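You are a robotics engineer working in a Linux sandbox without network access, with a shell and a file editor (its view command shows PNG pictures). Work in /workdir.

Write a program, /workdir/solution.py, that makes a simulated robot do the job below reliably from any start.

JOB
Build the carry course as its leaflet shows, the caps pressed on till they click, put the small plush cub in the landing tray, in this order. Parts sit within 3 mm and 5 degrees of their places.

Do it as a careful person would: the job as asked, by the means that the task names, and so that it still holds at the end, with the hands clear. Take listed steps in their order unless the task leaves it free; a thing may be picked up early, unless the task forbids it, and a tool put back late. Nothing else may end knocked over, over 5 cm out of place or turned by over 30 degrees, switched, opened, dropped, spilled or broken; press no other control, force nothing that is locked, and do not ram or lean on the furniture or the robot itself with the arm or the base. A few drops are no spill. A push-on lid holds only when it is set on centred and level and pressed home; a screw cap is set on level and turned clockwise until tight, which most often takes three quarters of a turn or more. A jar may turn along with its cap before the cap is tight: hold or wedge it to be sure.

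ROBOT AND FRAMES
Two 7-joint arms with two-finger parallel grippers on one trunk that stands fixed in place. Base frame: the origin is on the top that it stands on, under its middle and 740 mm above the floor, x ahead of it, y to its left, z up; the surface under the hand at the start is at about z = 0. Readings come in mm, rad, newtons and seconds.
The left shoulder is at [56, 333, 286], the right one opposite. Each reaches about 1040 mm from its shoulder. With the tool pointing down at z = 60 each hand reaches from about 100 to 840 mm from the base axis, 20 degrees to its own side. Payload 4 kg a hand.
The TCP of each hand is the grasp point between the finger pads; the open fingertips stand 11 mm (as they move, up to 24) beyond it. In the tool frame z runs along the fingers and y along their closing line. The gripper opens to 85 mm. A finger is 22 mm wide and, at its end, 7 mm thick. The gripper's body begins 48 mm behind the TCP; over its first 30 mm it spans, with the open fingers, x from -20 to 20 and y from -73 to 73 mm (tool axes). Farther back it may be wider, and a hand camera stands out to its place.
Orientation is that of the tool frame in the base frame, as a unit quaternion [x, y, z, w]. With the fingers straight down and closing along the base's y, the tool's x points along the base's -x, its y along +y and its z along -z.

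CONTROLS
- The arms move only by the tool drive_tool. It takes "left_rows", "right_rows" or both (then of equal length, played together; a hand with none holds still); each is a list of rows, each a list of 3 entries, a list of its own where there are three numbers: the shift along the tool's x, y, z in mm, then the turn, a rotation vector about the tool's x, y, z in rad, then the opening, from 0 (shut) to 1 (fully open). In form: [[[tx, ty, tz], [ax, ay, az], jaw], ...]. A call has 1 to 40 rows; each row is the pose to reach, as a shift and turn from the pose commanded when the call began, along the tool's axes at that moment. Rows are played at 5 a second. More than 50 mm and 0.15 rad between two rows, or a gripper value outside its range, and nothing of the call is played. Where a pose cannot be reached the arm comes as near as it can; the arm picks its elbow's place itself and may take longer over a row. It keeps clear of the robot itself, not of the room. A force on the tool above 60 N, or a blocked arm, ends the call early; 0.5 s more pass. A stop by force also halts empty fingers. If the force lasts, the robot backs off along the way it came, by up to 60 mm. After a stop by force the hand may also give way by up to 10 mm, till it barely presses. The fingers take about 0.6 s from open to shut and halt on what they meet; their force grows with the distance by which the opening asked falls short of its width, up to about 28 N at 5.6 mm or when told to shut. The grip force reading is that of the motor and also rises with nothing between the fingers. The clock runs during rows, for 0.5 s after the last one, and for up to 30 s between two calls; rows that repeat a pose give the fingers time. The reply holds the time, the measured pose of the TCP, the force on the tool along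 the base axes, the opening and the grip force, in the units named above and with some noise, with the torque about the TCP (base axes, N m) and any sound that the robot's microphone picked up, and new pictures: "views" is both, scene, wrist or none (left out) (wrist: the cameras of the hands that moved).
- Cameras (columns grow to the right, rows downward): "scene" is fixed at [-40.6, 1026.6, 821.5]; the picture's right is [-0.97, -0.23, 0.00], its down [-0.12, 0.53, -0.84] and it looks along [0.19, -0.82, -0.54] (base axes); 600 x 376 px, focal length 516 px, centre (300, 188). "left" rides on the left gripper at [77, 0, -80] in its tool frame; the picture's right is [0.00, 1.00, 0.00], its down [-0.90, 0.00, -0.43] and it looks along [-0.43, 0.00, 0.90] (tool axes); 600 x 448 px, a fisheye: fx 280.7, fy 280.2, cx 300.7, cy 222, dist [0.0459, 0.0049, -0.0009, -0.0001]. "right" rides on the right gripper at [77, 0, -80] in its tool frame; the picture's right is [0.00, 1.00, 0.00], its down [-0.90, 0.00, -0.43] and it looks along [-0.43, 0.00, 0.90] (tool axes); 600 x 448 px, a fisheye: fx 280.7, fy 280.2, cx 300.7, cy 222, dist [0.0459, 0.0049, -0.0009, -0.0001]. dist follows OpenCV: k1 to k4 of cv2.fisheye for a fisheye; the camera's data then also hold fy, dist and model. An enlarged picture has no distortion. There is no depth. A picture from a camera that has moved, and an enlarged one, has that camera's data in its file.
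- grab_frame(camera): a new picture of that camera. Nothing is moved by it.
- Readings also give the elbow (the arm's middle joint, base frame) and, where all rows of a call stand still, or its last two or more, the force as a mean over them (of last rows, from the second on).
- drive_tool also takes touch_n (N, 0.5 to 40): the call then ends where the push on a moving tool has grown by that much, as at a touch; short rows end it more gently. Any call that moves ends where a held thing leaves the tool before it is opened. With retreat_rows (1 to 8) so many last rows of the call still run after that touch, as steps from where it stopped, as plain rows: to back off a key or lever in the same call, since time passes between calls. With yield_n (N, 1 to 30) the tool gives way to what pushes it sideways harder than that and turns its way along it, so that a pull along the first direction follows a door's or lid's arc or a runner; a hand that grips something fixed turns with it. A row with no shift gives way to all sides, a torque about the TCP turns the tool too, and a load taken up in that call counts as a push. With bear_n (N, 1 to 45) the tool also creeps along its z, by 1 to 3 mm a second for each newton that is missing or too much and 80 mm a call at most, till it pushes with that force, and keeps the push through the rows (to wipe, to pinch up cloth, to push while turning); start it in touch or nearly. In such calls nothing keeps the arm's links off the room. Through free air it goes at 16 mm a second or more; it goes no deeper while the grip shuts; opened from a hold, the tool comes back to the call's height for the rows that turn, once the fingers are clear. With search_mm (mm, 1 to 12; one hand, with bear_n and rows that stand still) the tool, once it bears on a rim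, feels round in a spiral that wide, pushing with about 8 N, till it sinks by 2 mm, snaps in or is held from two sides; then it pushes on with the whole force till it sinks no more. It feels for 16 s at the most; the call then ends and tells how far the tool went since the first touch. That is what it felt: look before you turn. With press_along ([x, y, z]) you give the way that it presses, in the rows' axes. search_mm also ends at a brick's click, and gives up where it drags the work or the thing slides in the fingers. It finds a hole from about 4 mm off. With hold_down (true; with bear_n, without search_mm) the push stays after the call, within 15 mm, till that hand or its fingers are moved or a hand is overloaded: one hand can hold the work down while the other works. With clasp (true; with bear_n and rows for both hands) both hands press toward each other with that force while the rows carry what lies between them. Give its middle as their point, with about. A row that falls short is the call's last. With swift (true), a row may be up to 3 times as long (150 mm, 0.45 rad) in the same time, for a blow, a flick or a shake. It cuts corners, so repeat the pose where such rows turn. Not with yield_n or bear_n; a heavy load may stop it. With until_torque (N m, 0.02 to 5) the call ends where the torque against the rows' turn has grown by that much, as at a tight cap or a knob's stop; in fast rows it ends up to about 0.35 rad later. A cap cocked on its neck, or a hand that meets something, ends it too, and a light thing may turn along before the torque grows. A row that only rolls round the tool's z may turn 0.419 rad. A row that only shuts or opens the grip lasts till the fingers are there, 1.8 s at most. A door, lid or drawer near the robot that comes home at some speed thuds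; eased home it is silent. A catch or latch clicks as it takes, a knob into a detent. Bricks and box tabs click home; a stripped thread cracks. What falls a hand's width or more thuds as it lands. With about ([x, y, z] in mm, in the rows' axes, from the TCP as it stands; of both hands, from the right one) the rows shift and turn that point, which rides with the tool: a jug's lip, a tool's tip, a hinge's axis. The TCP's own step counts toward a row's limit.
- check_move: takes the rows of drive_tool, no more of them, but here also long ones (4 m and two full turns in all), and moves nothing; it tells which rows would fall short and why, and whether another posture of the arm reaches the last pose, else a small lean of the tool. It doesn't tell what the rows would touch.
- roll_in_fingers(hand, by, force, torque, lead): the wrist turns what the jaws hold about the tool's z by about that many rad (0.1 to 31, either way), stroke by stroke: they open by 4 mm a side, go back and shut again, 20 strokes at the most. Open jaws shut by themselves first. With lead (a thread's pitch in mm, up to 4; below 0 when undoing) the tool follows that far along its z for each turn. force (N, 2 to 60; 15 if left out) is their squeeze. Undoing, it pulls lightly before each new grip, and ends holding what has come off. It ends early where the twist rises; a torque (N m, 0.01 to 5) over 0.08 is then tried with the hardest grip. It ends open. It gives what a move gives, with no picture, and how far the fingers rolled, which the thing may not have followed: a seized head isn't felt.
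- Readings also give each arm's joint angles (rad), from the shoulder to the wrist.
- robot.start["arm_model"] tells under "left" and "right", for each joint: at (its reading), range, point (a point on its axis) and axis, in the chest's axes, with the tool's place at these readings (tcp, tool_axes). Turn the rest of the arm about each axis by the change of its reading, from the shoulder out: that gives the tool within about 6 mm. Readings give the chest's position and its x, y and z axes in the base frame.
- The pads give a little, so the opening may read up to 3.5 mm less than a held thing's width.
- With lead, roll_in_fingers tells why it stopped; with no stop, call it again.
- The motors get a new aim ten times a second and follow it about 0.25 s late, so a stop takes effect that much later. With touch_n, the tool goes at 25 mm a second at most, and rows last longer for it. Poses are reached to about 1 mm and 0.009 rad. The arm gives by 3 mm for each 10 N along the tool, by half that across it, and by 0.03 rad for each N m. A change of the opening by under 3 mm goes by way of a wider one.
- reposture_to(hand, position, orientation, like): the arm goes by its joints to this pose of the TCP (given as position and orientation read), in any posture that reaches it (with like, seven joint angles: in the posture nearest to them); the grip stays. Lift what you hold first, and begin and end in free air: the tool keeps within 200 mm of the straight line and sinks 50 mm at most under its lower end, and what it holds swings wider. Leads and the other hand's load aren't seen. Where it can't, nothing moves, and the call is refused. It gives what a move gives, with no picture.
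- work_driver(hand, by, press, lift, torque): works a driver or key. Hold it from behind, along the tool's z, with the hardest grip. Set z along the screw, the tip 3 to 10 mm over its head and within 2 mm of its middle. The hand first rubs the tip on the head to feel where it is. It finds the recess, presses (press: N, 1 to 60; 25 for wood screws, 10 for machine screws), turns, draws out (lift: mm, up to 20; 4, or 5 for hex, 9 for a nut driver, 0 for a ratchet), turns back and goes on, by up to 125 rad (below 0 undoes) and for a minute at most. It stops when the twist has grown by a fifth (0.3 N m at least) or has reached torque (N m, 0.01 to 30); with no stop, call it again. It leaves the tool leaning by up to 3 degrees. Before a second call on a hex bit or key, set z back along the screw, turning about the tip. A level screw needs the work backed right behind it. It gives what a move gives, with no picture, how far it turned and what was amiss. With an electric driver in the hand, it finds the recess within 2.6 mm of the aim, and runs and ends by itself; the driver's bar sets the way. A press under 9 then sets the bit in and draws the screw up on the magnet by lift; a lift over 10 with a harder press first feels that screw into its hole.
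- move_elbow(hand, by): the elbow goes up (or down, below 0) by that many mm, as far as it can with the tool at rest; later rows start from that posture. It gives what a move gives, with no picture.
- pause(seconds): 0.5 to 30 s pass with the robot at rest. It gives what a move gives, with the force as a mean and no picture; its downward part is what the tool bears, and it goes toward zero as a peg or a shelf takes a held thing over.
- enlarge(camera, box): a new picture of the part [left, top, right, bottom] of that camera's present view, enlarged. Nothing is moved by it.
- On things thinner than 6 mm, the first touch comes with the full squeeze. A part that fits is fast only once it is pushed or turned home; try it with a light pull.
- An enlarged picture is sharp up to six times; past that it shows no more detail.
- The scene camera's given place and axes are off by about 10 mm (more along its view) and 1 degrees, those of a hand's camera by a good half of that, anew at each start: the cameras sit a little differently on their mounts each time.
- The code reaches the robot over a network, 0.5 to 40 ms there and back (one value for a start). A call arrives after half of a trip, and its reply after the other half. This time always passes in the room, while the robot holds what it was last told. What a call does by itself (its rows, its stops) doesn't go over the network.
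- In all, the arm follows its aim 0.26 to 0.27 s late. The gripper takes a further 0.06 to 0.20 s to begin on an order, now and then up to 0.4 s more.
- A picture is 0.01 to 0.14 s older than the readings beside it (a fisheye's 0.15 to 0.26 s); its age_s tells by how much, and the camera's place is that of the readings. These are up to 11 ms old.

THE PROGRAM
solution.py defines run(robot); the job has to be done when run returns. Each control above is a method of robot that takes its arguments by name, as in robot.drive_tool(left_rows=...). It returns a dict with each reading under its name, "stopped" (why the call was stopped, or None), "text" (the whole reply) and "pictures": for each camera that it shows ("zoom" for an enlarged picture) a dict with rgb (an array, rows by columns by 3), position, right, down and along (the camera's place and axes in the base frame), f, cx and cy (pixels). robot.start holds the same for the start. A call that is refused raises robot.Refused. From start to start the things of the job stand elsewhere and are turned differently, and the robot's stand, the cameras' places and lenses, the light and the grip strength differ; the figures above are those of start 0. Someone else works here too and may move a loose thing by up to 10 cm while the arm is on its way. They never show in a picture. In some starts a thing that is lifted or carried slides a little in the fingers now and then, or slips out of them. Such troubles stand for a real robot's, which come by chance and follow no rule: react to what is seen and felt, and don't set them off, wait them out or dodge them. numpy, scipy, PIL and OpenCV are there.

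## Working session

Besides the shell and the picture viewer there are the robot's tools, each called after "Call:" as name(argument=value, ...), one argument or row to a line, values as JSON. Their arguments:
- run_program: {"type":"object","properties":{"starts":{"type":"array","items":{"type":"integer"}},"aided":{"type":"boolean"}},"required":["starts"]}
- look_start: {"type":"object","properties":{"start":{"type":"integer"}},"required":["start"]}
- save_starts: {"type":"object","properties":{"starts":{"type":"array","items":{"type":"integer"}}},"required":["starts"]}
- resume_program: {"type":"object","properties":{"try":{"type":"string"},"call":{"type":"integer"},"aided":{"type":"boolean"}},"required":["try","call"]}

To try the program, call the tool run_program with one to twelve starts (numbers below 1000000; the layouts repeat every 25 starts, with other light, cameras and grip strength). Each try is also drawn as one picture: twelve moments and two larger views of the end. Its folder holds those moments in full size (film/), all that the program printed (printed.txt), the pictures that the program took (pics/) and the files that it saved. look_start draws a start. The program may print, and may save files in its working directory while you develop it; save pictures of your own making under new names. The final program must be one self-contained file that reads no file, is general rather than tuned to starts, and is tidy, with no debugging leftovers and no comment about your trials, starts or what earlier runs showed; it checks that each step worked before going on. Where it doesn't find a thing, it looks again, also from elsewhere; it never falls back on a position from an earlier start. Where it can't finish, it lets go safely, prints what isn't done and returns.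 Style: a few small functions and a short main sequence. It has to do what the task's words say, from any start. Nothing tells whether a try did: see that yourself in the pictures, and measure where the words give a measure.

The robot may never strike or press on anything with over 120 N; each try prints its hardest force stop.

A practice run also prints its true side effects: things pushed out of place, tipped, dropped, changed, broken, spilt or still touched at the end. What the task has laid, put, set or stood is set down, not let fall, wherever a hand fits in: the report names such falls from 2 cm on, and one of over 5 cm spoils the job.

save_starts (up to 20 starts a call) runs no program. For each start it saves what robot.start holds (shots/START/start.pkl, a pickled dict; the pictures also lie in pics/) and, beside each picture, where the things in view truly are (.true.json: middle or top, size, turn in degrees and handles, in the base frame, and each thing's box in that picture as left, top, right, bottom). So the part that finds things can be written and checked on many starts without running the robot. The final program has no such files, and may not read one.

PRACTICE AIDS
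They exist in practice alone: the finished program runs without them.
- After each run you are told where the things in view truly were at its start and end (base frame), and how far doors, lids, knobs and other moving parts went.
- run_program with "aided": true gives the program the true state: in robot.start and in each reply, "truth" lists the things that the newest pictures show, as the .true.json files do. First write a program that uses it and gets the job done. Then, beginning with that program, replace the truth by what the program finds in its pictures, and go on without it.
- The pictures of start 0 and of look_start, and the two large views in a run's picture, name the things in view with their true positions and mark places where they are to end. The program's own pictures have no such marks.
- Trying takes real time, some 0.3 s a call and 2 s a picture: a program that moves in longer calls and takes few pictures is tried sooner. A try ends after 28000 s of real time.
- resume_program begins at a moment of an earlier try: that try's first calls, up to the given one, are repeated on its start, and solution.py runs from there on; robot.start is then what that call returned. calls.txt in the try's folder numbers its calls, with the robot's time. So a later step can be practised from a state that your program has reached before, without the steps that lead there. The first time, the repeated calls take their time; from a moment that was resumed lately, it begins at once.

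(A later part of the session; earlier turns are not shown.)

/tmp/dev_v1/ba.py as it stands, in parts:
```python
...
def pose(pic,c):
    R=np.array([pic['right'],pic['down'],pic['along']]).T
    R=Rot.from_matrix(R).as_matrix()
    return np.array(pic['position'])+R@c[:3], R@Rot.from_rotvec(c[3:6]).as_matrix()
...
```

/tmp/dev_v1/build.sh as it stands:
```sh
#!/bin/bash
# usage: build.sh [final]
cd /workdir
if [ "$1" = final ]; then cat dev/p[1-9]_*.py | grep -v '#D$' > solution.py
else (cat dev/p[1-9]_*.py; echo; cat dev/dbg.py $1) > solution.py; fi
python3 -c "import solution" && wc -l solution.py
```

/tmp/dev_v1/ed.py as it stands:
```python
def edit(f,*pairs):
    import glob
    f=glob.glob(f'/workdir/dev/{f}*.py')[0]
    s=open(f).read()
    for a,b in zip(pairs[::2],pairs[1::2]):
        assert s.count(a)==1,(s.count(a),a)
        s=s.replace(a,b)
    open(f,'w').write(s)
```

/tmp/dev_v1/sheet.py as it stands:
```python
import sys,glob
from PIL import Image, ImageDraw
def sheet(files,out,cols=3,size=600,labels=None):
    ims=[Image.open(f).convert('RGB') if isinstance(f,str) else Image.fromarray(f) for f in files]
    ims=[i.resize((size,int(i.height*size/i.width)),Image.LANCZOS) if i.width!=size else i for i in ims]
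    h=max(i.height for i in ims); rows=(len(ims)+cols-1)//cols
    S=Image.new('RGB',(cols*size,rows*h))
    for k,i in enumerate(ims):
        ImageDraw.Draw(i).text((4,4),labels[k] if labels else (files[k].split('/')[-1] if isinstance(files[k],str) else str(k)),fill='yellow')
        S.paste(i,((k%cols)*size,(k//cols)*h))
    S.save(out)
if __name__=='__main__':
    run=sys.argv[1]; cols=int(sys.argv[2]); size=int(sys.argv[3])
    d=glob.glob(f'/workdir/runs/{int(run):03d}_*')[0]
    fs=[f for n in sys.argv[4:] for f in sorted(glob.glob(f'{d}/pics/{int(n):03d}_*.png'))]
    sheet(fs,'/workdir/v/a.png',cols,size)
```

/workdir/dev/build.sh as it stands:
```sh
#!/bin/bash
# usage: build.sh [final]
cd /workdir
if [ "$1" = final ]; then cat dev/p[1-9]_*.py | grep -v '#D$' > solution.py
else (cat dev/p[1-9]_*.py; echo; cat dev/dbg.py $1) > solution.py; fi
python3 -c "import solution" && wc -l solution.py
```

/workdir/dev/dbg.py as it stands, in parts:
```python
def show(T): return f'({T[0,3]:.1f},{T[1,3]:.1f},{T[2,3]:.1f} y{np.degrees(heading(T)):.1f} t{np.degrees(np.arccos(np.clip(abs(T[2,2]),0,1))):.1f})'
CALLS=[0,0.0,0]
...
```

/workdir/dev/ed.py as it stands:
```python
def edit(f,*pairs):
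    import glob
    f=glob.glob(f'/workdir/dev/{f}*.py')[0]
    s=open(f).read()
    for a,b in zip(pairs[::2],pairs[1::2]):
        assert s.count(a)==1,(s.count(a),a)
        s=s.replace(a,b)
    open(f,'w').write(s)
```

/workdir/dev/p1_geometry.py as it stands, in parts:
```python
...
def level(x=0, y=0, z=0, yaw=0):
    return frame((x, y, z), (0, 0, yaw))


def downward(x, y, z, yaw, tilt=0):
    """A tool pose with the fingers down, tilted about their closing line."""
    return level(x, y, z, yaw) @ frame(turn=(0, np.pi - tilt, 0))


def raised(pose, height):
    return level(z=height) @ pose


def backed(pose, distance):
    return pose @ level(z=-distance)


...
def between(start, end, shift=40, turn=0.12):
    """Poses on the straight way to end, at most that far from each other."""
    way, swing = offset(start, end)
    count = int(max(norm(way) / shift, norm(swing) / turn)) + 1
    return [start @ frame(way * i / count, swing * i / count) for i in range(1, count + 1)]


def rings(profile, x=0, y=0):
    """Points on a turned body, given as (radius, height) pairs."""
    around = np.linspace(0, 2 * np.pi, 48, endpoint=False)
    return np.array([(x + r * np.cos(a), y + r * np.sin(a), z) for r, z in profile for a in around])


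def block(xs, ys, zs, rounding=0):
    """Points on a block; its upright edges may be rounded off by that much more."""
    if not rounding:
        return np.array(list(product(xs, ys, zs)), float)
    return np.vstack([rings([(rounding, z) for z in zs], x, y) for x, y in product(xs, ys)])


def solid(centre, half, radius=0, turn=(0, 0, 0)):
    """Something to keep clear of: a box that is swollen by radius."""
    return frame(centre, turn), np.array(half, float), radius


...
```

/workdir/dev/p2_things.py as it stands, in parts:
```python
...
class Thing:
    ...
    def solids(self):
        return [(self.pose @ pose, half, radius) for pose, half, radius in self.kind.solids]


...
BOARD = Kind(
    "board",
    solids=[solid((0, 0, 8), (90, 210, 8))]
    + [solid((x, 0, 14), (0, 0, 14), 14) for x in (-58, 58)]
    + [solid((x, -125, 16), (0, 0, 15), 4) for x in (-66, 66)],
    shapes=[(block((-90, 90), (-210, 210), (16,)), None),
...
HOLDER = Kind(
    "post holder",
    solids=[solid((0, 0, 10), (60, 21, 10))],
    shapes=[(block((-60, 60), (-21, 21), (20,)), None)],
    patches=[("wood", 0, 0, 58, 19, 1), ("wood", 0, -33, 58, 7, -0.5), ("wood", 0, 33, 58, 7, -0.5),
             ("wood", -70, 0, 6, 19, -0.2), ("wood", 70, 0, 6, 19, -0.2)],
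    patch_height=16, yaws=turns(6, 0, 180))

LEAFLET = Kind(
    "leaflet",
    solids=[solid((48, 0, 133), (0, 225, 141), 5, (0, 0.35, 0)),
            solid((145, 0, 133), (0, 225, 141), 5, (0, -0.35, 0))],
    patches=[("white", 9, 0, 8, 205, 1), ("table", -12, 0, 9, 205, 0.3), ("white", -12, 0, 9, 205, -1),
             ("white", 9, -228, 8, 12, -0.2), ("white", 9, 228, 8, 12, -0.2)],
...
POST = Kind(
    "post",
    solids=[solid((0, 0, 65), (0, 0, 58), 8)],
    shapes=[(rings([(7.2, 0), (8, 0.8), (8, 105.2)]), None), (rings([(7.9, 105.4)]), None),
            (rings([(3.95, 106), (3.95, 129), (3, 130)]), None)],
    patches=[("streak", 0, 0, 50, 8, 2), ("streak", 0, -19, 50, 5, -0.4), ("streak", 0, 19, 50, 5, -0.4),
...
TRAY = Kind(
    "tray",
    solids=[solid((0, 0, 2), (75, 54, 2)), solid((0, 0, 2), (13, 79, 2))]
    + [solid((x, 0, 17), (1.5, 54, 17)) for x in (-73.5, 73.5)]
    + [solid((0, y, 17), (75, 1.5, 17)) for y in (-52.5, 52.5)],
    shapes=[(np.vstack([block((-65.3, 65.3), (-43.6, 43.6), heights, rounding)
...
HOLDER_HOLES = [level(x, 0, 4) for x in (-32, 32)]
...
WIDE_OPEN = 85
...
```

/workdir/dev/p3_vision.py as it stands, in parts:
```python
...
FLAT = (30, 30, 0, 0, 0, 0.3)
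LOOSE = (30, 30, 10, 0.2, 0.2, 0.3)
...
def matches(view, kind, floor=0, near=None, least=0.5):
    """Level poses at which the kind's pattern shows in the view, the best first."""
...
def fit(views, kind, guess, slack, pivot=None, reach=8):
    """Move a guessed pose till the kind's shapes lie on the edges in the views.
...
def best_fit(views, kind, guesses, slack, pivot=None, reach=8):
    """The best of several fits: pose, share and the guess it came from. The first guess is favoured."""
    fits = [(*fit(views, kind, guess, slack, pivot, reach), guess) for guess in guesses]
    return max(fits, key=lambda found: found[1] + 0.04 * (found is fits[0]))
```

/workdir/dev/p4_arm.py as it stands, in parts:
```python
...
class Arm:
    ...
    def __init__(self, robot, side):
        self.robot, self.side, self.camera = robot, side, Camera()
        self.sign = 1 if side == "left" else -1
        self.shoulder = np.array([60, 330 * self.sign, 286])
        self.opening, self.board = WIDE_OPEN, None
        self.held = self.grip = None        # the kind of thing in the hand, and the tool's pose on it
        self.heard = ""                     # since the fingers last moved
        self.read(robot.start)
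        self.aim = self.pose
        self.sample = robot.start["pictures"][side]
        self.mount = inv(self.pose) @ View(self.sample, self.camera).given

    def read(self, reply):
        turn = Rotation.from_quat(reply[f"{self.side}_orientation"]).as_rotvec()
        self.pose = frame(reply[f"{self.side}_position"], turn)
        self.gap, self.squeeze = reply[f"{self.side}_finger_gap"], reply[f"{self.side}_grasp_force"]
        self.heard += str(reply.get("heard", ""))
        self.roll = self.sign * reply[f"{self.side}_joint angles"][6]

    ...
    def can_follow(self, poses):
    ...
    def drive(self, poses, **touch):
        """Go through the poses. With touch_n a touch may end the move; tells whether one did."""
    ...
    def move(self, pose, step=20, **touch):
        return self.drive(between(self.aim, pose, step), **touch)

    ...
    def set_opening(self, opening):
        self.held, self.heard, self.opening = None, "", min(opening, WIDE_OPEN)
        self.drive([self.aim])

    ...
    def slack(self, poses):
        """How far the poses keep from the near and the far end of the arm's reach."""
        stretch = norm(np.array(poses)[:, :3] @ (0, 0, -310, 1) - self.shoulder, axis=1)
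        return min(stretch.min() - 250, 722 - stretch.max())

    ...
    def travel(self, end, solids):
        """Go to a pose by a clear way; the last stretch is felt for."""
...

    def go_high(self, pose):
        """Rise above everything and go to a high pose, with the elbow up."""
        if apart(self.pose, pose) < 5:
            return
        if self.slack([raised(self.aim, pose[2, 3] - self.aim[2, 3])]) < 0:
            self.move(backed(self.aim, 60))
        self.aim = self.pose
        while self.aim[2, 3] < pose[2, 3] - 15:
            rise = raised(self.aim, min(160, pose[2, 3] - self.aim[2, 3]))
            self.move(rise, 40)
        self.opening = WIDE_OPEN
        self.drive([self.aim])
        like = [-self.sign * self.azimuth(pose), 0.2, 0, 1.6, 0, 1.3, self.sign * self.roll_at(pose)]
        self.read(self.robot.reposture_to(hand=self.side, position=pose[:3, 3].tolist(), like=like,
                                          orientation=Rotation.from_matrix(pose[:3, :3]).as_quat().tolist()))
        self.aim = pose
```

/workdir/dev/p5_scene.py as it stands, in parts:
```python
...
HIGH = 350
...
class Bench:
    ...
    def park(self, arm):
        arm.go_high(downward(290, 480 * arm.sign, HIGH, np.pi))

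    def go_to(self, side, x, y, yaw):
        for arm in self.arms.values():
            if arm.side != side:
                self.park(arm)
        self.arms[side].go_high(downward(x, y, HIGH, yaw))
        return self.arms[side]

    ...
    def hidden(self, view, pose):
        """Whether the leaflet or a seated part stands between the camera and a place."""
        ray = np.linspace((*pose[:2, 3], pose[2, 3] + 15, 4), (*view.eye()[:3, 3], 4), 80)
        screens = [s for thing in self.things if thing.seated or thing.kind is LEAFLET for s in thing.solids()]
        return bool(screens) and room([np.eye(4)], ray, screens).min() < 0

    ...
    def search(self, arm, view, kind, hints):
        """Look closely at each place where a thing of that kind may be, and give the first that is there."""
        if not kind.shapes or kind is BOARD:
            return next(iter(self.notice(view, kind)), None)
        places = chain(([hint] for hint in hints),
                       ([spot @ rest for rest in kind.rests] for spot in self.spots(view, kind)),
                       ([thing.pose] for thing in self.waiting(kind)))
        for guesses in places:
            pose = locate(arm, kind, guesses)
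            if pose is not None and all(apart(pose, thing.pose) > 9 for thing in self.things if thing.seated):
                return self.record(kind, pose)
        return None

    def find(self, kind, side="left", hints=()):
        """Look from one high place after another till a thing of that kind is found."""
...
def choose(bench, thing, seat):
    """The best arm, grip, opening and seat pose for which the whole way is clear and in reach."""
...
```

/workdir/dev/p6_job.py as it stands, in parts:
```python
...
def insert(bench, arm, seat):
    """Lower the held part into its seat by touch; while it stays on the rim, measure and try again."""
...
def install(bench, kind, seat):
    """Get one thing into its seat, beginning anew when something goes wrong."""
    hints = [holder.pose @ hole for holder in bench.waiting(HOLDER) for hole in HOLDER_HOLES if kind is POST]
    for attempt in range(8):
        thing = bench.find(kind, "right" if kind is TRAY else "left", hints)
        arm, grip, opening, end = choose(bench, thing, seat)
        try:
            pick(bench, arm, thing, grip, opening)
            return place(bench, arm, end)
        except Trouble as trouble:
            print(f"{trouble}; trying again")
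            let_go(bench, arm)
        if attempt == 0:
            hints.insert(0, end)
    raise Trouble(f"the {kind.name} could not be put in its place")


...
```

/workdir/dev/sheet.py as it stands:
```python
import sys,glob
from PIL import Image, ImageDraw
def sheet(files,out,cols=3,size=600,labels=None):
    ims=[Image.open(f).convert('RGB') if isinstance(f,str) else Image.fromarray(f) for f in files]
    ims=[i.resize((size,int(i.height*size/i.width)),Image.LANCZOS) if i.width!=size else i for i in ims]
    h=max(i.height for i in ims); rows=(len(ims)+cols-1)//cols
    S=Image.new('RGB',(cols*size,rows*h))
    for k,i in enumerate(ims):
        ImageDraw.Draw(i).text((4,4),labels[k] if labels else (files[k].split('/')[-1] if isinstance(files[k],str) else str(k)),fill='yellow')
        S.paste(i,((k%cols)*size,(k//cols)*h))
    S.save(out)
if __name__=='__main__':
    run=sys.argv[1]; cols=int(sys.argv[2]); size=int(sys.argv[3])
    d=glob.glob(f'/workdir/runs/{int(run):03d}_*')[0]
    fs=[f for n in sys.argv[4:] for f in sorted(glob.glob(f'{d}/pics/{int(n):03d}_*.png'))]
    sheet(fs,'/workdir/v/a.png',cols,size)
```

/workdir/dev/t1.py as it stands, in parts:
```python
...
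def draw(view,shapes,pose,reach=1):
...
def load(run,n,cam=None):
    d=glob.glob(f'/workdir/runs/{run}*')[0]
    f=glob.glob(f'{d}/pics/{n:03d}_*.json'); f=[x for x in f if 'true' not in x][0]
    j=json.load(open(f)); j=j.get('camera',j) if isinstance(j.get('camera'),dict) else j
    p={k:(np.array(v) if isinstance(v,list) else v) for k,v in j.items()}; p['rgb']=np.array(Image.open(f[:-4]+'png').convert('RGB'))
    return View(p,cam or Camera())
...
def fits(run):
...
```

```bash
cd /workdir; cat > /tmp/a.py <<'EOF'
exec(open('dev/t1.py').read())
F=fits('013')
ims=[]
for e in F:
    if e['kind']=='post holder' and len(e['pics'])==1:
        v=e['views']()
        for gs in ([e['guesses'][0]],):
            p,s,_=best_fit(v,HOLDER,gs,FLAT)
            print(e['run'],show(gs[0]),show(p),round(s,2))
        ims.append(draw(v[0],HOLDER.shapes,p))
        # posts from hints
        for h in HOLDER_HOLES:
            for sl in (FLAT,LOOSE):
                q,s,_=best_fit(v,POST,[p@h],sl); print('   post',show(p@h),show(q),round(s,2))
sheet(ims,'v/a.png',2,600)
EOF
python3 /tmp/a.py; grep -l holder shots/1/pics/*.true.json | head -1 | xargs cat | python3 -c "
import json,sys
for t in json.load(sys.stdin)['things']: print(t)"
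```

```text
013_start1 (405.0,288.0,0.0 y90.0 t0.0) (403.5,291.0,0.0 y91.3 t0.0) 0.4
   post (404.2,259.0,4.0 y91.3 t0.0) (401.4,258.4,4.0 y91.3 t0.0) 0.8
   post (404.2,259.0,4.0 y91.3 t0.0) (399.5,261.2,5.0 y91.3 t2.1) 0.81
   post (402.8,323.0,4.0 y91.3 t0.0) (401.9,322.1,4.0 y91.3 t0.0) 0.79
   post (402.8,323.0,4.0 y91.3 t0.0) (400.2,326.3,4.5 y91.3 t2.6) 0.83
013_start5 (405.0,288.0,0.0 y90.0 t0.0) (404.3,287.6,0.0 y89.9 t0.0) 0.54
   post (404.2,255.6,4.0 y89.9 t0.0) (401.1,258.5,4.0 y89.9 t0.0) 0.79
   post (404.2,255.6,4.0 y89.9 t0.0) (399.7,260.6,3.3 y89.9 t1.3) 0.79
   post (404.3,319.6,4.0 y89.9 t0.0) (402.0,320.8,4.0 y89.9 t0.0) 0.73
   post (404.3,319.6,4.0 y89.9 t0.0) (400.5,324.3,3.2 y89.9 t1.4) 0.75
013_start7 (405.0,291.0,0.0 y90.0 t0.0) (404.3,291.6,0.0 y89.9 t0.0) 0.61
   post (404.2,259.6,4.0 y89.9 t0.0) (401.2,258.9,4.0 y89.9 t0.0) 0.75
   post (404.2,259.6,4.0 y89.9 t0.0) (399.6,261.1,4.0 y90.0 t1.6) 0.77
   post (404.3,323.6,4.0 y89.9 t0.0) (401.6,322.4,4.0 y89.9 t0.0) 0.77
   post (404.3,323.6,4.0 y89.9 t0.0) (399.8,326.6,3.8 y90.0 t2.3) 0.78
013_start8 (405.0,288.0,0.0 y90.0 t0.0) (403.6,291.3,0.0 y89.9 t0.0) 0.56
   post (403.6,259.3,4.0 y89.9 t0.0) (400.6,258.6,4.0 y89.9 t0.0) 0.72
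   post (403.6,259.3,4.0 y89.9 t0.0) (398.3,262.1,5.9 y89.9 t2.8) 0.76
   post (403.7,323.3,4.0 y89.9 t0.0) (400.8,322.3,4.0 y89.9 t0.0) 0.76
   post (403.7,323.3,4.0 y89.9 t0.0) (398.9,327.1,4.6 y89.9 t3.0) 0.79Traceback (most recent call last):
  File "<string>", line 3, in <module>
    for t in json.load(sys.stdin)['things']: print(t)
             ~~~~~~~~~^^^^^^^^^^^
    return loads(fp.read(),
        cls=cls, object_hook=object_hook,
        parse_float=parse_float, parse_int=parse_int,
        parse_constant=parse_constant, object_pairs_hook=object_pairs_hook, **kw)
    return _default_decoder.decode(s)
           ~~~~~~~~~~~~~~~~~~~~~~~^^^
    obj, end = self.raw_decode(s, idx=_w(s, 0).end())
               ~~~~~~~~~~~~~~~^^^^^^^^^^^^^^^^^^^^^^^
    raise JSONDecodeError("Expecting value", s, err.value) from None
json.decoder.JSONDecodeError: Expecting value: line 1 column 1 (char 0)
```

View /workdir/v/a.png

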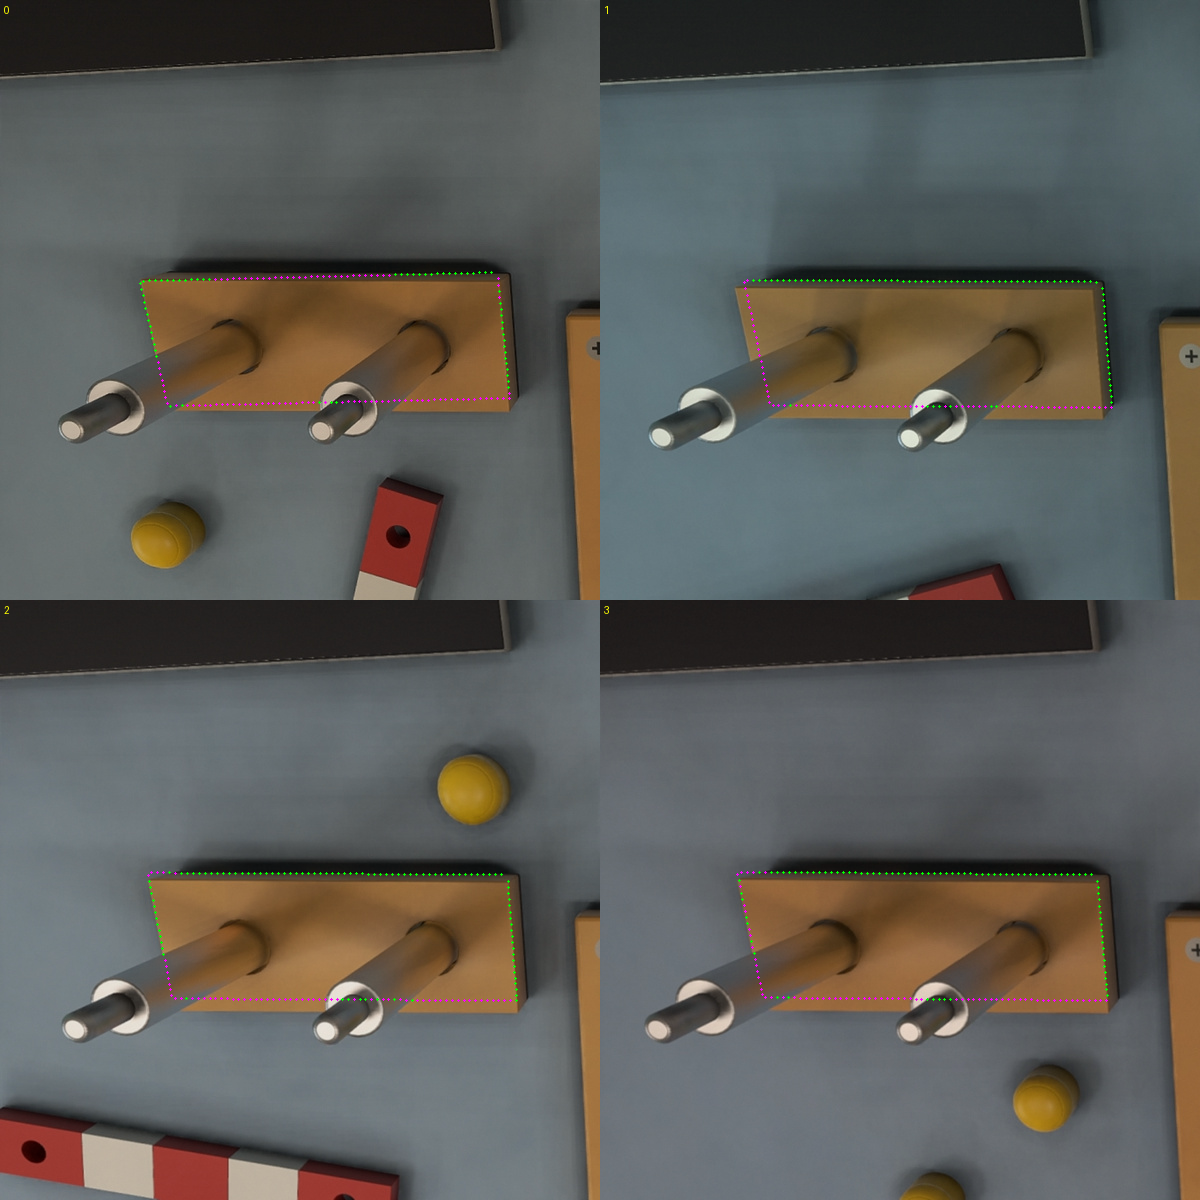

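```bash
cd /workdir; cat > /tmp/a.py <<'EOF'
import json,glob
for s in (1,9):
  seen=set()
  for f in glob.glob(f'shots/{s}/pics/*.true.json'):
    for t in json.load(open(f))['things']:
        k=(t['name'],str(t.get('centre')))
        if k in seen: continue
        seen.add(k); print(s,{a:b for a,b in t.items() if a not in('box',)})
EOF
python3 /tmp/a.py | cut -c1-260
```

```text
1 {'name': 'hurdle post', 'centre': [400.0, 322.0, 69.0], 'size': [16.0, 16.0, 130.0], 'yaw': -90.0, 'tilt': 0, 'foot_top_z': [4.0, 134.0]}
1 {'name': 'hurdle post', 'centre': [400.0, 258.0, 69.0], 'size': [16.0, 16.0, 130.0], 'yaw': -90.0, 'tilt': 0, 'foot_top_z': [4.0, 134.0]}
1 {'name': 'striped crossbar', 'centre': [274.0, 296.0, 6.0], 'size': [22.0, 150.0, 12.0], 'yaw': 71.0, 'tilt': 0, 'foot_top_z': [0.0, 12.0]}
1 {'name': 'landing tray', 'centre': [302.0, -408.0, 17.0], 'size': [150.0, 157.0, 34.0], 'yaw': -43.0, 'tilt': 0, 'foot_top_z': [0.0, 34.0]}
1 {'name': 'post cap', 'centre': [328.0, 365.0, 11.0], 'size': [21.0, 21.0, 22.0], 'yaw': 172.0, 'tilt': 0, 'foot_top_z': [0.0, 22.0]}
1 {'name': 'post cap', 'centre': [464.0, 101.0, 11.0], 'size': [21.0, 21.0, 22.0], 'yaw': -85.0, 'tilt': 0, 'foot_top_z': [0.0, 22.0]}
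1 {'name': 'small plush cub', 'centre': [320.0, 122.0, 36.0], 'corners': [[303.0, 74.0, 39.0], [351.0, 80.0, 38.0], [329.0, 180.0, 40.0], [295.0, 176.0, 35.0]], 'top_z': 62.0}
1 {'name': 'landing tray', 'top': [302.0, -408.0, 4.0], 'size': [138.0, 96.0], 'yaw': -43.0}
1 {'name': 'black lab book', 'centre': [630.0, 340.0, 7.0], 'size': [210.0, 290.0, 14.0], 'yaw': -87.0, 'tilt': 0, 'foot_top_z': [0.0, 14.0]}
1 {'name': 'course leaflet', 'centre': [613.0, -22.0, 133.0], 'size': [420.0, 193.0, 265.0], 'yaw': -91.0, 'tilt': 0, 'foot_top_z': [0.0, 265.0]}
9 {'name': 'hurdle post', 'centre': [300.0, 322.0, 69.0], 'size': [16.0, 16.0, 130.0], 'yaw': -90.0, 'tilt': 0, 'foot_top_z': [4.0, 134.0]}
9 {'name': 'hurdle post', 'centre': [300.0, 258.0, 69.0], 'size': [16.0, 16.0, 130.0], 'yaw': -90.0, 'tilt': 0, 'foot_top_z': [4.0, 134.0]}
9 {'name': 'striped crossbar', 'centre': [343.0, 286.0, 6.0], 'size': [22.0, 150.0, 12.0], 'yaw': 174.0, 'tilt': 0, 'foot_top_z': [0.0, 12.0]}
9 {'name': 'landing tray', 'centre': [253.0, -417.0, 17.0], 'size': [150.0, 157.0, 34.0], 'yaw': -17.0, 'tilt': 0, 'foot_top_z': [0.0, 34.0]}
9 {'name': 'post cap', 'centre': [390.0, 98.0, 11.0], 'size': [21.0, 21.0, 22.0], 'yaw': -23.0, 'tilt': 0, 'foot_top_z': [0.0, 22.0]}
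9 {'name': 'post cap', 'centre': [-21.0, 306.0, 11.0], 'size': [21.0, 21.0, 22.0], 'yaw': -90.0, 'tilt': 0, 'foot_top_z': [0.0, 22.0]}
9 {'name': 'small plush cub', 'centre': [220.0, 122.0, 36.0], 'corners': [[203.0, 74.0, 39.0], [251.0, 80.0, 38.0], [229.0, 180.0, 40.0], [195.0, 177.0, 35.0]], 'top_z': 62.0}
9 {'name': 'landing tray', 'top': [253.0, -417.0, 4.0], 'size': [138.0, 96.0], 'yaw': -17.0}
9 {'name': 'course leaflet', 'centre': [527.0, -64.0, 133.0], 'size': [420.0, 193.0, 265.0], 'yaw': -90.0, 'tilt': 0, 'foot_top_z': [0.0, 265.0]}
9 {'name': 'black lab book', 'centre': [530.0, 340.0, 7.0], 'size': [210.0, 290.0, 14.0], 'yaw': -87.0, 'tilt': 0, 'foot_top_z': [0.0, 14.0]}
```

```bash
cd /workdir; cat > /tmp/a.py <<'EOF'
exec(open('dev/t1.py').read())
F=[e for e in fits('013') if e['kind']=='post holder' and len(e['pics'])==2]
V=[e['views']() for e in F]
res=[]
for a,b,h in product((59,60,61),(21,22,23),(20,22,24,26)):
    HOLDER.shapes=[(block((-a,a),(-b,b),(h,)),None)]
    o=[fit(v,HOLDER,level(400,290,0,np.pi/2),FLAT,reach=3) for v in V]
    res.append((np.mean([s for p,s in o]),a,b,h,np.mean([p[:2,3] for p,s in o],0)))
for r in sorted(res,key=lambda r:-r[0])[:6]: print(r)
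_,a,b,h,_=max(res,key=lambda r:r[0])
for shapes in ([(block((-a,a),(-b,b),(h,)),None)],[(block((-a,a),(-b,b),(h,)),None),(block((-a,a),(-b,b),(0,h)),None)],[(block((-a,a),(-b,b),(h,)),None)]+[(rings([(8.6,h)],x),None) for x in (-32,32)]):
  HOLDER.shapes=shapes
  for e,v in zip(F,V):
    p,s=fit(v[:1],HOLDER,e['guesses'][0],FLAT); print(show(p),round(s,2), [show(fit(v,POST,level(400,y,4),FLAT)[0]) for y in (258,322)])
EOF
python3 /tmp/a.py
```

```text
(np.float64(0.88515625), 60, 22, 22, array([401.07, 290.45]))
(np.float64(0.82734375), 60, 22, 20, array([400.95, 291.06]))
(np.float64(0.8125), 59, 22, 22, array([401.07, 289.41]))
(np.float64(0.8015625), 61, 22, 22, array([401.07, 291.02]))
(np.float64(0.778125), 61, 22, 20, array([400.94, 290.58]))
(np.float64(0.77734375), 59, 22, 20, array([400.95, 289.82]))
(403.8,290.5,0.0 y89.7 t0.0) 0.57 ['(401.2,258.5,4.0 y-0.0 t0.0)', '(401.4,322.9,4.0 y-0.0 t0.0)']
(403.5,290.5,0.0 y89.9 t0.0) 0.59 ['(401.2,258.3,4.0 y-0.0 t0.0)', '(401.2,322.5,4.0 y-0.0 t0.0)']
(403.5,291.0,0.0 y89.9 t0.0) 0.6 ['(401.3,258.7,4.0 y-0.0 t0.0)', '(401.3,323.0,4.0 y-0.0 t0.0)']
(402.9,290.8,0.0 y89.9 t0.0) 0.59 ['(400.6,258.5,4.0 y-0.0 t0.0)', '(400.6,322.7,4.0 y-0.0 t0.0)']
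(401.5,290.5,0.0 y89.7 t0.0) 0.88 ['(401.2,258.5,4.0 y-0.0 t0.0)', '(401.4,322.9,4.0 y-0.0 t0.0)']
(401.1,290.4,0.0 y89.9 t0.0) 0.81 ['(401.2,258.3,4.0 y-0.0 t0.0)', '(401.2,322.5,4.0 y-0.0 t0.0)']
(401.1,291.0,0.0 y89.9 t0.0) 0.84 ['(401.3,258.7,4.0 y-0.0 t0.0)', '(401.3,323.0,4.0 y-0.0 t0.0)']
(400.5,290.8,0.0 y89.9 t0.0) 0.84 ['(400.6,258.5,4.0 y-0.0 t0.0)', '(400.6,322.7,4.0 y-0.0 t0.0)']
(401.7,290.5,0.0 y89.9 t0.0) 0.65 ['(401.2,258.5,4.0 y-0.0 t0.0)', '(401.4,322.9,4.0 y-0.0 t0.0)']
(403.5,290.4,0.0 y89.8 t0.0) 0.49 ['(401.2,258.3,4.0 y-0.0 t0.0)', '(401.2,322.5,4.0 y-0.0 t0.0)']
(401.2,291.1,0.0 y89.9 t0.0) 0.74 ['(401.3,258.7,4.0 y-0.0 t0.0)', '(401.3,323.0,4.0 y-0.0 t0.0)']
(400.5,290.8,0.0 y89.9 t0.0) 0.71 ['(400.6,258.5,4.0 y-0.0 t0.0)', '(400.6,322.7,4.0 y-0.0 t0.0)']
```

```bash
cd /workdir; cat > /tmp/e.py <<'EOF'
import sys; sys.path.insert(0,'dev')
from ed import edit
edit('p2_','''    solids=[solid((0, 0, 10), (60, 21, 10))],
    shapes=[(block((-60, 60), (-21, 21), (20,)), None)],
    patches=[("wood", 0, 0, 58, 19, 1), ("wood", 0, -33, 58, 7, -0.5), ("wood", 0, 33, 58, 7, -0.5),
             ("wood", -70, 0, 6, 19, -0.2), ("wood", 70, 0, 6, 19, -0.2)],
    patch_height=16,''','''    solids=[solid((0, 0, 11), (60, 22, 11))],
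    shapes=[(block((-60, 60), (-22, 22), heights), None) for heights in ((22,), (0, 22))],
    patches=[("wood", 0, 0, 58, 19, 1), ("wood", 0, -33, 58, 7, -0.5), ("wood", 0, 33, 58, 7, -0.5),
             ("wood", -70, 0, 6, 19, -0.2), ("wood", 70, 0, 6, 19, -0.2)],
    patch_height=19,''')
edit('p5_','if not kind.shapes or kind is BOARD:','if not (kind.shapes and kind.holds):',
'arm.go_high(downward(290, 480 * arm.sign, HIGH, np.pi))','arm.go_high(downward(290, 480 * arm.sign, HIGH, np.pi), self.solids())',
'go_high(downward(x, y, HIGH, yaw))','go_high(downward(x, y, HIGH, yaw), self.solids())')
edit('p4_','''    def go_high(self, pose):''','''    def go_high(self, pose, solids):''',
'''        if self.slack([raised(self.aim, pose[2, 3] - self.aim[2, 3])]) < 0:
            self.move(backed(self.aim, 60))
        self.aim = self.pose
        while self.aim[2, 3] < pose[2, 3] - 15:
            rise = raised(self.aim, min(160, pose[2, 3] - self.aim[2, 3]))
            self.move(rise, 40)
        self.opening = WIDE_OPEN
        self.drive([self.aim])
''','''        self.aim = self.pose
        if self.aim[2, 3] < pose[2, 3] - 15:
            rise = between(self.aim, raised(self.aim, pose[2, 3] - self.aim[2, 3]))
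            if not self.can_follow(rise):
                with suppress(Trouble):
                    self.travel(pose, solids)
            with suppress(Trouble):
                self.move(raised(self.aim, pose[2, 3] - self.aim[2, 3]), 40)
        self.set_opening(WIDE_OPEN)
''')
edit('p6_','''        thing = bench.find(kind, "right" if kind is TRAY else "left", hints)
        arm, grip, opening, end = choose(bench, thing, seat)
''','''        thing = bench.find(kind, "right" if kind is TRAY else "left", hints)
        arm, grip, opening, end = choose(bench, thing, seat)
''')
EOF
python3 /tmp/e.py; cat > /tmp/a.py <<'EOF'
exec(open('dev/t1.py').read())
import os
for r in ('013_start1','013_start5','013_start7','013_start8'):
    e=[e for e in fits(r) if e['kind']=='post holder'][0]
    fs=sorted(glob.glob(f'runs/{r}/pics/*_left.png'))
    n=[int(os.path.basename(f)[:3]) for f in fs]; n=[k for k in n if k<e['call']][-1]
    v=load(r,n,e['cam'])
    for m in matches(v,HOLDER):
        p,s=fit([v],HOLDER,m,FLAT); print(r,n,show(m),show(p),round(s,2))
EOF
python3 /tmp/a.py; dev/build.sh
```

```text
013_start1 12 (405.0,288.0,0.0 y90.0 t0.0) (402.2,291.4,0.0 y89.7 t0.0) 0.69
013_start1 12 (555.0,-156.0,0.0 y90.0 t0.0) (556.7,-152.2,0.0 y89.3 t0.0) 0.55
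013_start1 12 (399.0,150.0,0.0 y96.0 t0.0) (401.0,150.4,0.0 y90.0 t0.0) 0.56
013_start1 12 (249.0,150.0,0.0 y84.0 t0.0) (252.2,151.5,0.0 y82.9 t0.0) 0.34
013_start1 12 (558.0,-177.0,0.0 y84.0 t0.0) (556.3,-181.0,0.0 y89.2 t0.0) 0.61
013_start1 12 (555.0,-135.0,0.0 y90.0 t0.0) (556.8,-132.1,0.0 y89.6 t0.0) 0.5
013_start5 12 (405.0,288.0,0.0 y90.0 t0.0) (401.8,290.6,0.0 y90.2 t0.0) 0.69
013_start5 12 (579.0,87.0,0.0 y66.0 t0.0) (578.3,86.7,0.0 y64.7 t0.0) 0.18
013_start5 12 (396.0,147.0,0.0 y96.0 t0.0) (393.1,150.1,0.0 y97.9 t0.0) 0.32
013_start5 12 (249.0,147.0,0.0 y84.0 t0.0) (251.7,150.5,0.0 y82.1 t0.0) 0.35
013_start5 12 (396.0,72.0,0.0 y78.0 t0.0) (395.2,69.3,0.0 y83.0 t0.0) 0.31
013_start5 12 (468.0,-180.0,0.0 y84.0 t0.0) (466.9,-179.8,0.0 y81.5 t0.0) 0.29
013_start7 12 (405.0,288.0,0.0 y90.0 t0.0) (401.8,291.5,0.0 y90.0 t0.0) 0.68
013_start7 12 (399.0,150.0,0.0 y96.0 t0.0) (399.7,150.6,0.0 y91.8 t0.0) 0.43
013_start7 12 (582.0,-204.0,0.0 y90.0 t0.0) (586.3,-205.2,0.0 y88.2 t0.0) 0.49
013_start7 12 (249.0,150.0,0.0 y78.0 t0.0) (250.7,151.5,0.0 y81.4 t0.0) 0.4
013_start7 12 (582.0,-183.0,0.0 y90.0 t0.0) (585.5,-181.1,0.0 y91.3 t0.0) 0.48
013_start7 12 (585.0,-225.0,0.0 y84.0 t0.0) (585.5,-229.2,0.0 y88.1 t0.0) 0.61
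013_start8 12 (405.0,288.0,0.0 y90.0 t0.0) (401.2,291.1,0.0 y90.0 t0.0) 0.67
013_start8 12 (396.0,150.0,0.0 y96.0 t0.0) (396.4,150.2,0.0 y94.3 t0.0) 0.35
013_start8 12 (546.0,-165.0,0.0 y96.0 t0.0) (546.2,-163.2,0.0 y91.1 t0.0) 0.27
013_start8 12 (249.0,150.0,0.0 y84.0 t0.0) (250.1,151.0,0.0 y81.6 t0.0) 0.37
013_start8 12 (543.0,-144.0,0.0 y96.0 t0.0) (545.8,-141.2,0.0 y91.4 t0.0) 0.31
013_start8 12 (546.0,-186.0,0.0 y90.0 t0.0) (544.9,-187.5,0.0 y89.4 t0.0) 0.34
1114 solution.py
```

```bash
cd /workdir; cat > /tmp/e.py <<'EOF'
import sys; sys.path.insert(0,'dev')
from ed import edit
edit('p5_','''            return matches(view, kind)
''','''            return (pose for pose in matches(view, kind) if kind is LEAFLET or not self.hidden(view, pose))
''')
edit('dbg','''for x in a])
class Spy''','''for x in a],file=LOG(),flush=True)
_LOG=[]
def LOG():
    import sys
    if not CALLS[0]: return sys.stdout
    if not _LOG: _LOG.append(open('log.txt','w'))
    return _LOG[0]
_print=print
def print(*a,**k):
    _print(*a,**k)
    if 'file' not in k and CALLS[0]: _print(f'[{CALLS[0]} {CALLS[1]:.0f}s] !!!!',*a,file=LOG(),flush=True)
class Spy''')
EOF
python3 /tmp/e.py; dev/build.sh
```

```text
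1124 solution.py
```

Call:
run_program(
  starts=[25,29,34,36],
)

```text
start 25: the program ran to its end; ended at 452 s after 335 calls; force stops 0; side effects: none; picture: runs/014_start25/film.png
truly, at the start (base frame, mm): hurdle post middle [400.0, 322.0, 69.0], turned -90.0 degrees; hurdle post middle [400.0, 258.0, 69.0], turned -90.0 degrees; striped crossbar middle [83.0, 141.0, 6.0], turned -121.0 degrees; landing tray middle [283.0, -396.0, 17.0], turned -174.0 degrees; post cap middle [297.0, 324.0, 11.0], turned -62.0 degrees; post cap middle [449.0, 69.0, 11.0], turned 142.0 degrees; small plush cub middle [320.0, 122.0, 36.0]; landing tray top [283.0, -396.0, 4.0], turned -174.0 degrees; course leaflet middle [601.0, -17.0, 133.0], turned -91.0 degrees; black lab book middle [630.0, 340.0, 7.0], turned -87.0 degrees
truly, at the end (base frame, mm): hurdle post middle [262.0, 0.0, 81.0], turned -120.0 degrees; hurdle post middle [378.0, 0.0, 81.0], turned -60.0 degrees; striped crossbar middle [319.0, 0.0, 127.0], turned 90.0 degrees; landing tray middle [320.0, -125.0, 33.0], turned 90.0 degrees; post cap middle [262.0, 0.0, 144.0], turned -62.0 degrees; post cap middle [377.0, 0.0, 144.0], turned -128.0 degrees; small plush cub middle [320.0, -121.0, 40.0]; landing tray top [320.0, -125.0, 20.0], turned -90.0 degrees
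The course is built and the cub lies in the tray.

start 29: the program ran to its end; ended at 276 s after 211 calls; force stops 0; side effects: none; picture: runs/014_start29/film.png
truly, at the start (base frame, mm): hurdle post middle [400.0, 322.0, 69.0], turned -90.0 degrees; hurdle post middle [400.0, 258.0, 69.0], turned -90.0 degrees; striped crossbar middle [257.0, 326.0, 6.0], turned 88.0 degrees; landing tray middle [300.0, -400.0, 17.0], turned 81.0 degrees; post cap middle [449.0, 292.0, 11.0], turned -12.0 degrees; post cap middle [402.0, 386.0, 11.0], turned 167.0 degrees; small plush cub middle [320.0, 122.0, 36.0]; landing tray top [300.0, -400.0, 4.0], turned 81.0 degrees; course leaflet middle [612.0, -20.0, 133.0], turned -88.0 degrees; black lab book middle [630.0, 340.0, 7.0], turned -87.0 degrees
truly, at the end (base frame, mm): hurdle post middle [262.0, 0.0, 81.0], turned -120.0 degrees; hurdle post middle [378.0, 0.0, 81.0], turned -60.0 degrees; striped crossbar middle [319.0, 0.0, 127.0], turned 90.0 degrees; landing tray middle [300.0, -400.0, 17.0], turned 81.0 degrees; post cap middle [449.0, 292.0, 11.0], turned -12.0 degrees; post cap middle [402.0, 386.0, 11.0], turned 167.0 degrees; small plush cub middle [320.0, 122.0, 36.0]; landing tray top [300.0, -400.0, 4.0], turned 81.0 degrees
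the crossbar is no longer where it was; trying again
Stopped: no hand can get at the cap. Not done: cap, cap, tray, cub

start 34: the program ran to its end; ended at 209 s after 156 calls; force stops 0; side effects: none; picture: runs/014_start34/film.png
truly, at the start (base frame, mm): hurdle post middle [300.0, 322.0, 69.0], turned -90.0 degrees; hurdle post middle [300.0, 258.0, 69.0], turned -90.0 degrees; striped crossbar middle [343.0, 286.0, 6.0], turned 174.0 degrees; landing tray middle [253.0, -417.0, 17.0], turned -17.0 degrees; post cap middle [390.0, 98.0, 11.0], turned -23.0 degrees; post cap middle [-21.0, 306.0, 11.0], turned -90.0 degrees; small plush cub middle [220.0, 122.0, 36.0]; landing tray top [253.0, -417.0, 4.0], turned -17.0 degrees; black lab book middle [530.0, 340.0, 7.0], turned -87.0 degrees; course leaflet middle [527.0, -64.0, 133.0], turned -90.0 degrees
truly, at the end (base frame, mm): hurdle post middle [162.0, 0.0, 81.0], turned -119.0 degrees; hurdle post middle [278.0, 0.0, 81.0], turned -60.0 degrees; striped crossbar middle [343.0, 286.0, 6.0], turned 174.0 degrees; landing tray middle [253.0, -417.0, 17.0], turned -17.0 degrees; post cap middle [390.0, 98.0, 11.0], turned -23.0 degrees; post cap middle [-21.0, 306.0, 11.0], turned -90.0 degrees; small plush cub middle [220.0, 122.0, 36.0]; landing tray top [253.0, -417.0, 4.0], turned -17.0 degrees; white lab book middle [530.0, -450.0, 7.0], turned -94.0 degrees; black lab book middle [530.0, 340.0, 7.0], turned -87.0 degrees
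Stopped: no hand can get at the crossbar. Not done: crossbar, cap, cap, tray, cub

start 36: the program ran to its end; ended at 249 s after 186 calls; force stops 0; side effects: none; picture: runs/014_start36/film.png
truly, at the start (base frame, mm): hurdle post middle [400.0, 322.0, 69.0], turned -90.0 degrees; hurdle post middle [400.0, 258.0, 69.0], turned -90.0 degrees; striped crossbar middle [325.0, 306.0, 6.0], turned -173.0 degrees; landing tray middle [340.0, -381.0, 17.0], turned 150.0 degrees; post cap middle [398.0, 220.0, 12.0], turned 143.0 degrees; post cap middle [466.0, -28.0, 11.0], turned -55.0 degrees; small plush cub middle [320.0, 122.0, 36.0]; landing tray top [340.0, -381.0, 4.0], turned 150.0 degrees; black lab book middle [630.0, 340.0, 7.0], turned -87.0 degrees; course leaflet middle [639.0, -47.0, 133.0], turned -84.0 degrees
truly, at the end (base frame, mm): hurdle post middle [262.0, 0.0, 81.0], turned -120.0 degrees; hurdle post middle [378.0, 0.0, 81.0], turned -60.0 degrees; striped crossbar middle [320.0, -1.0, 127.0], turned -90.0 degrees; landing tray middle [340.0, -381.0, 17.0], turned 150.0 degrees; post cap middle [398.0, 220.0, 12.0], turned 143.0 degrees; post cap middle [466.0, -28.0, 11.0], turned -55.0 degrees; small plush cub middle [320.0, 122.0, 36.0]; landing tray top [340.0, -381.0, 4.0], turned 150.0 degrees
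Stopped: no hand can get at the cap. Not done: cap, cap, tray, cub
```

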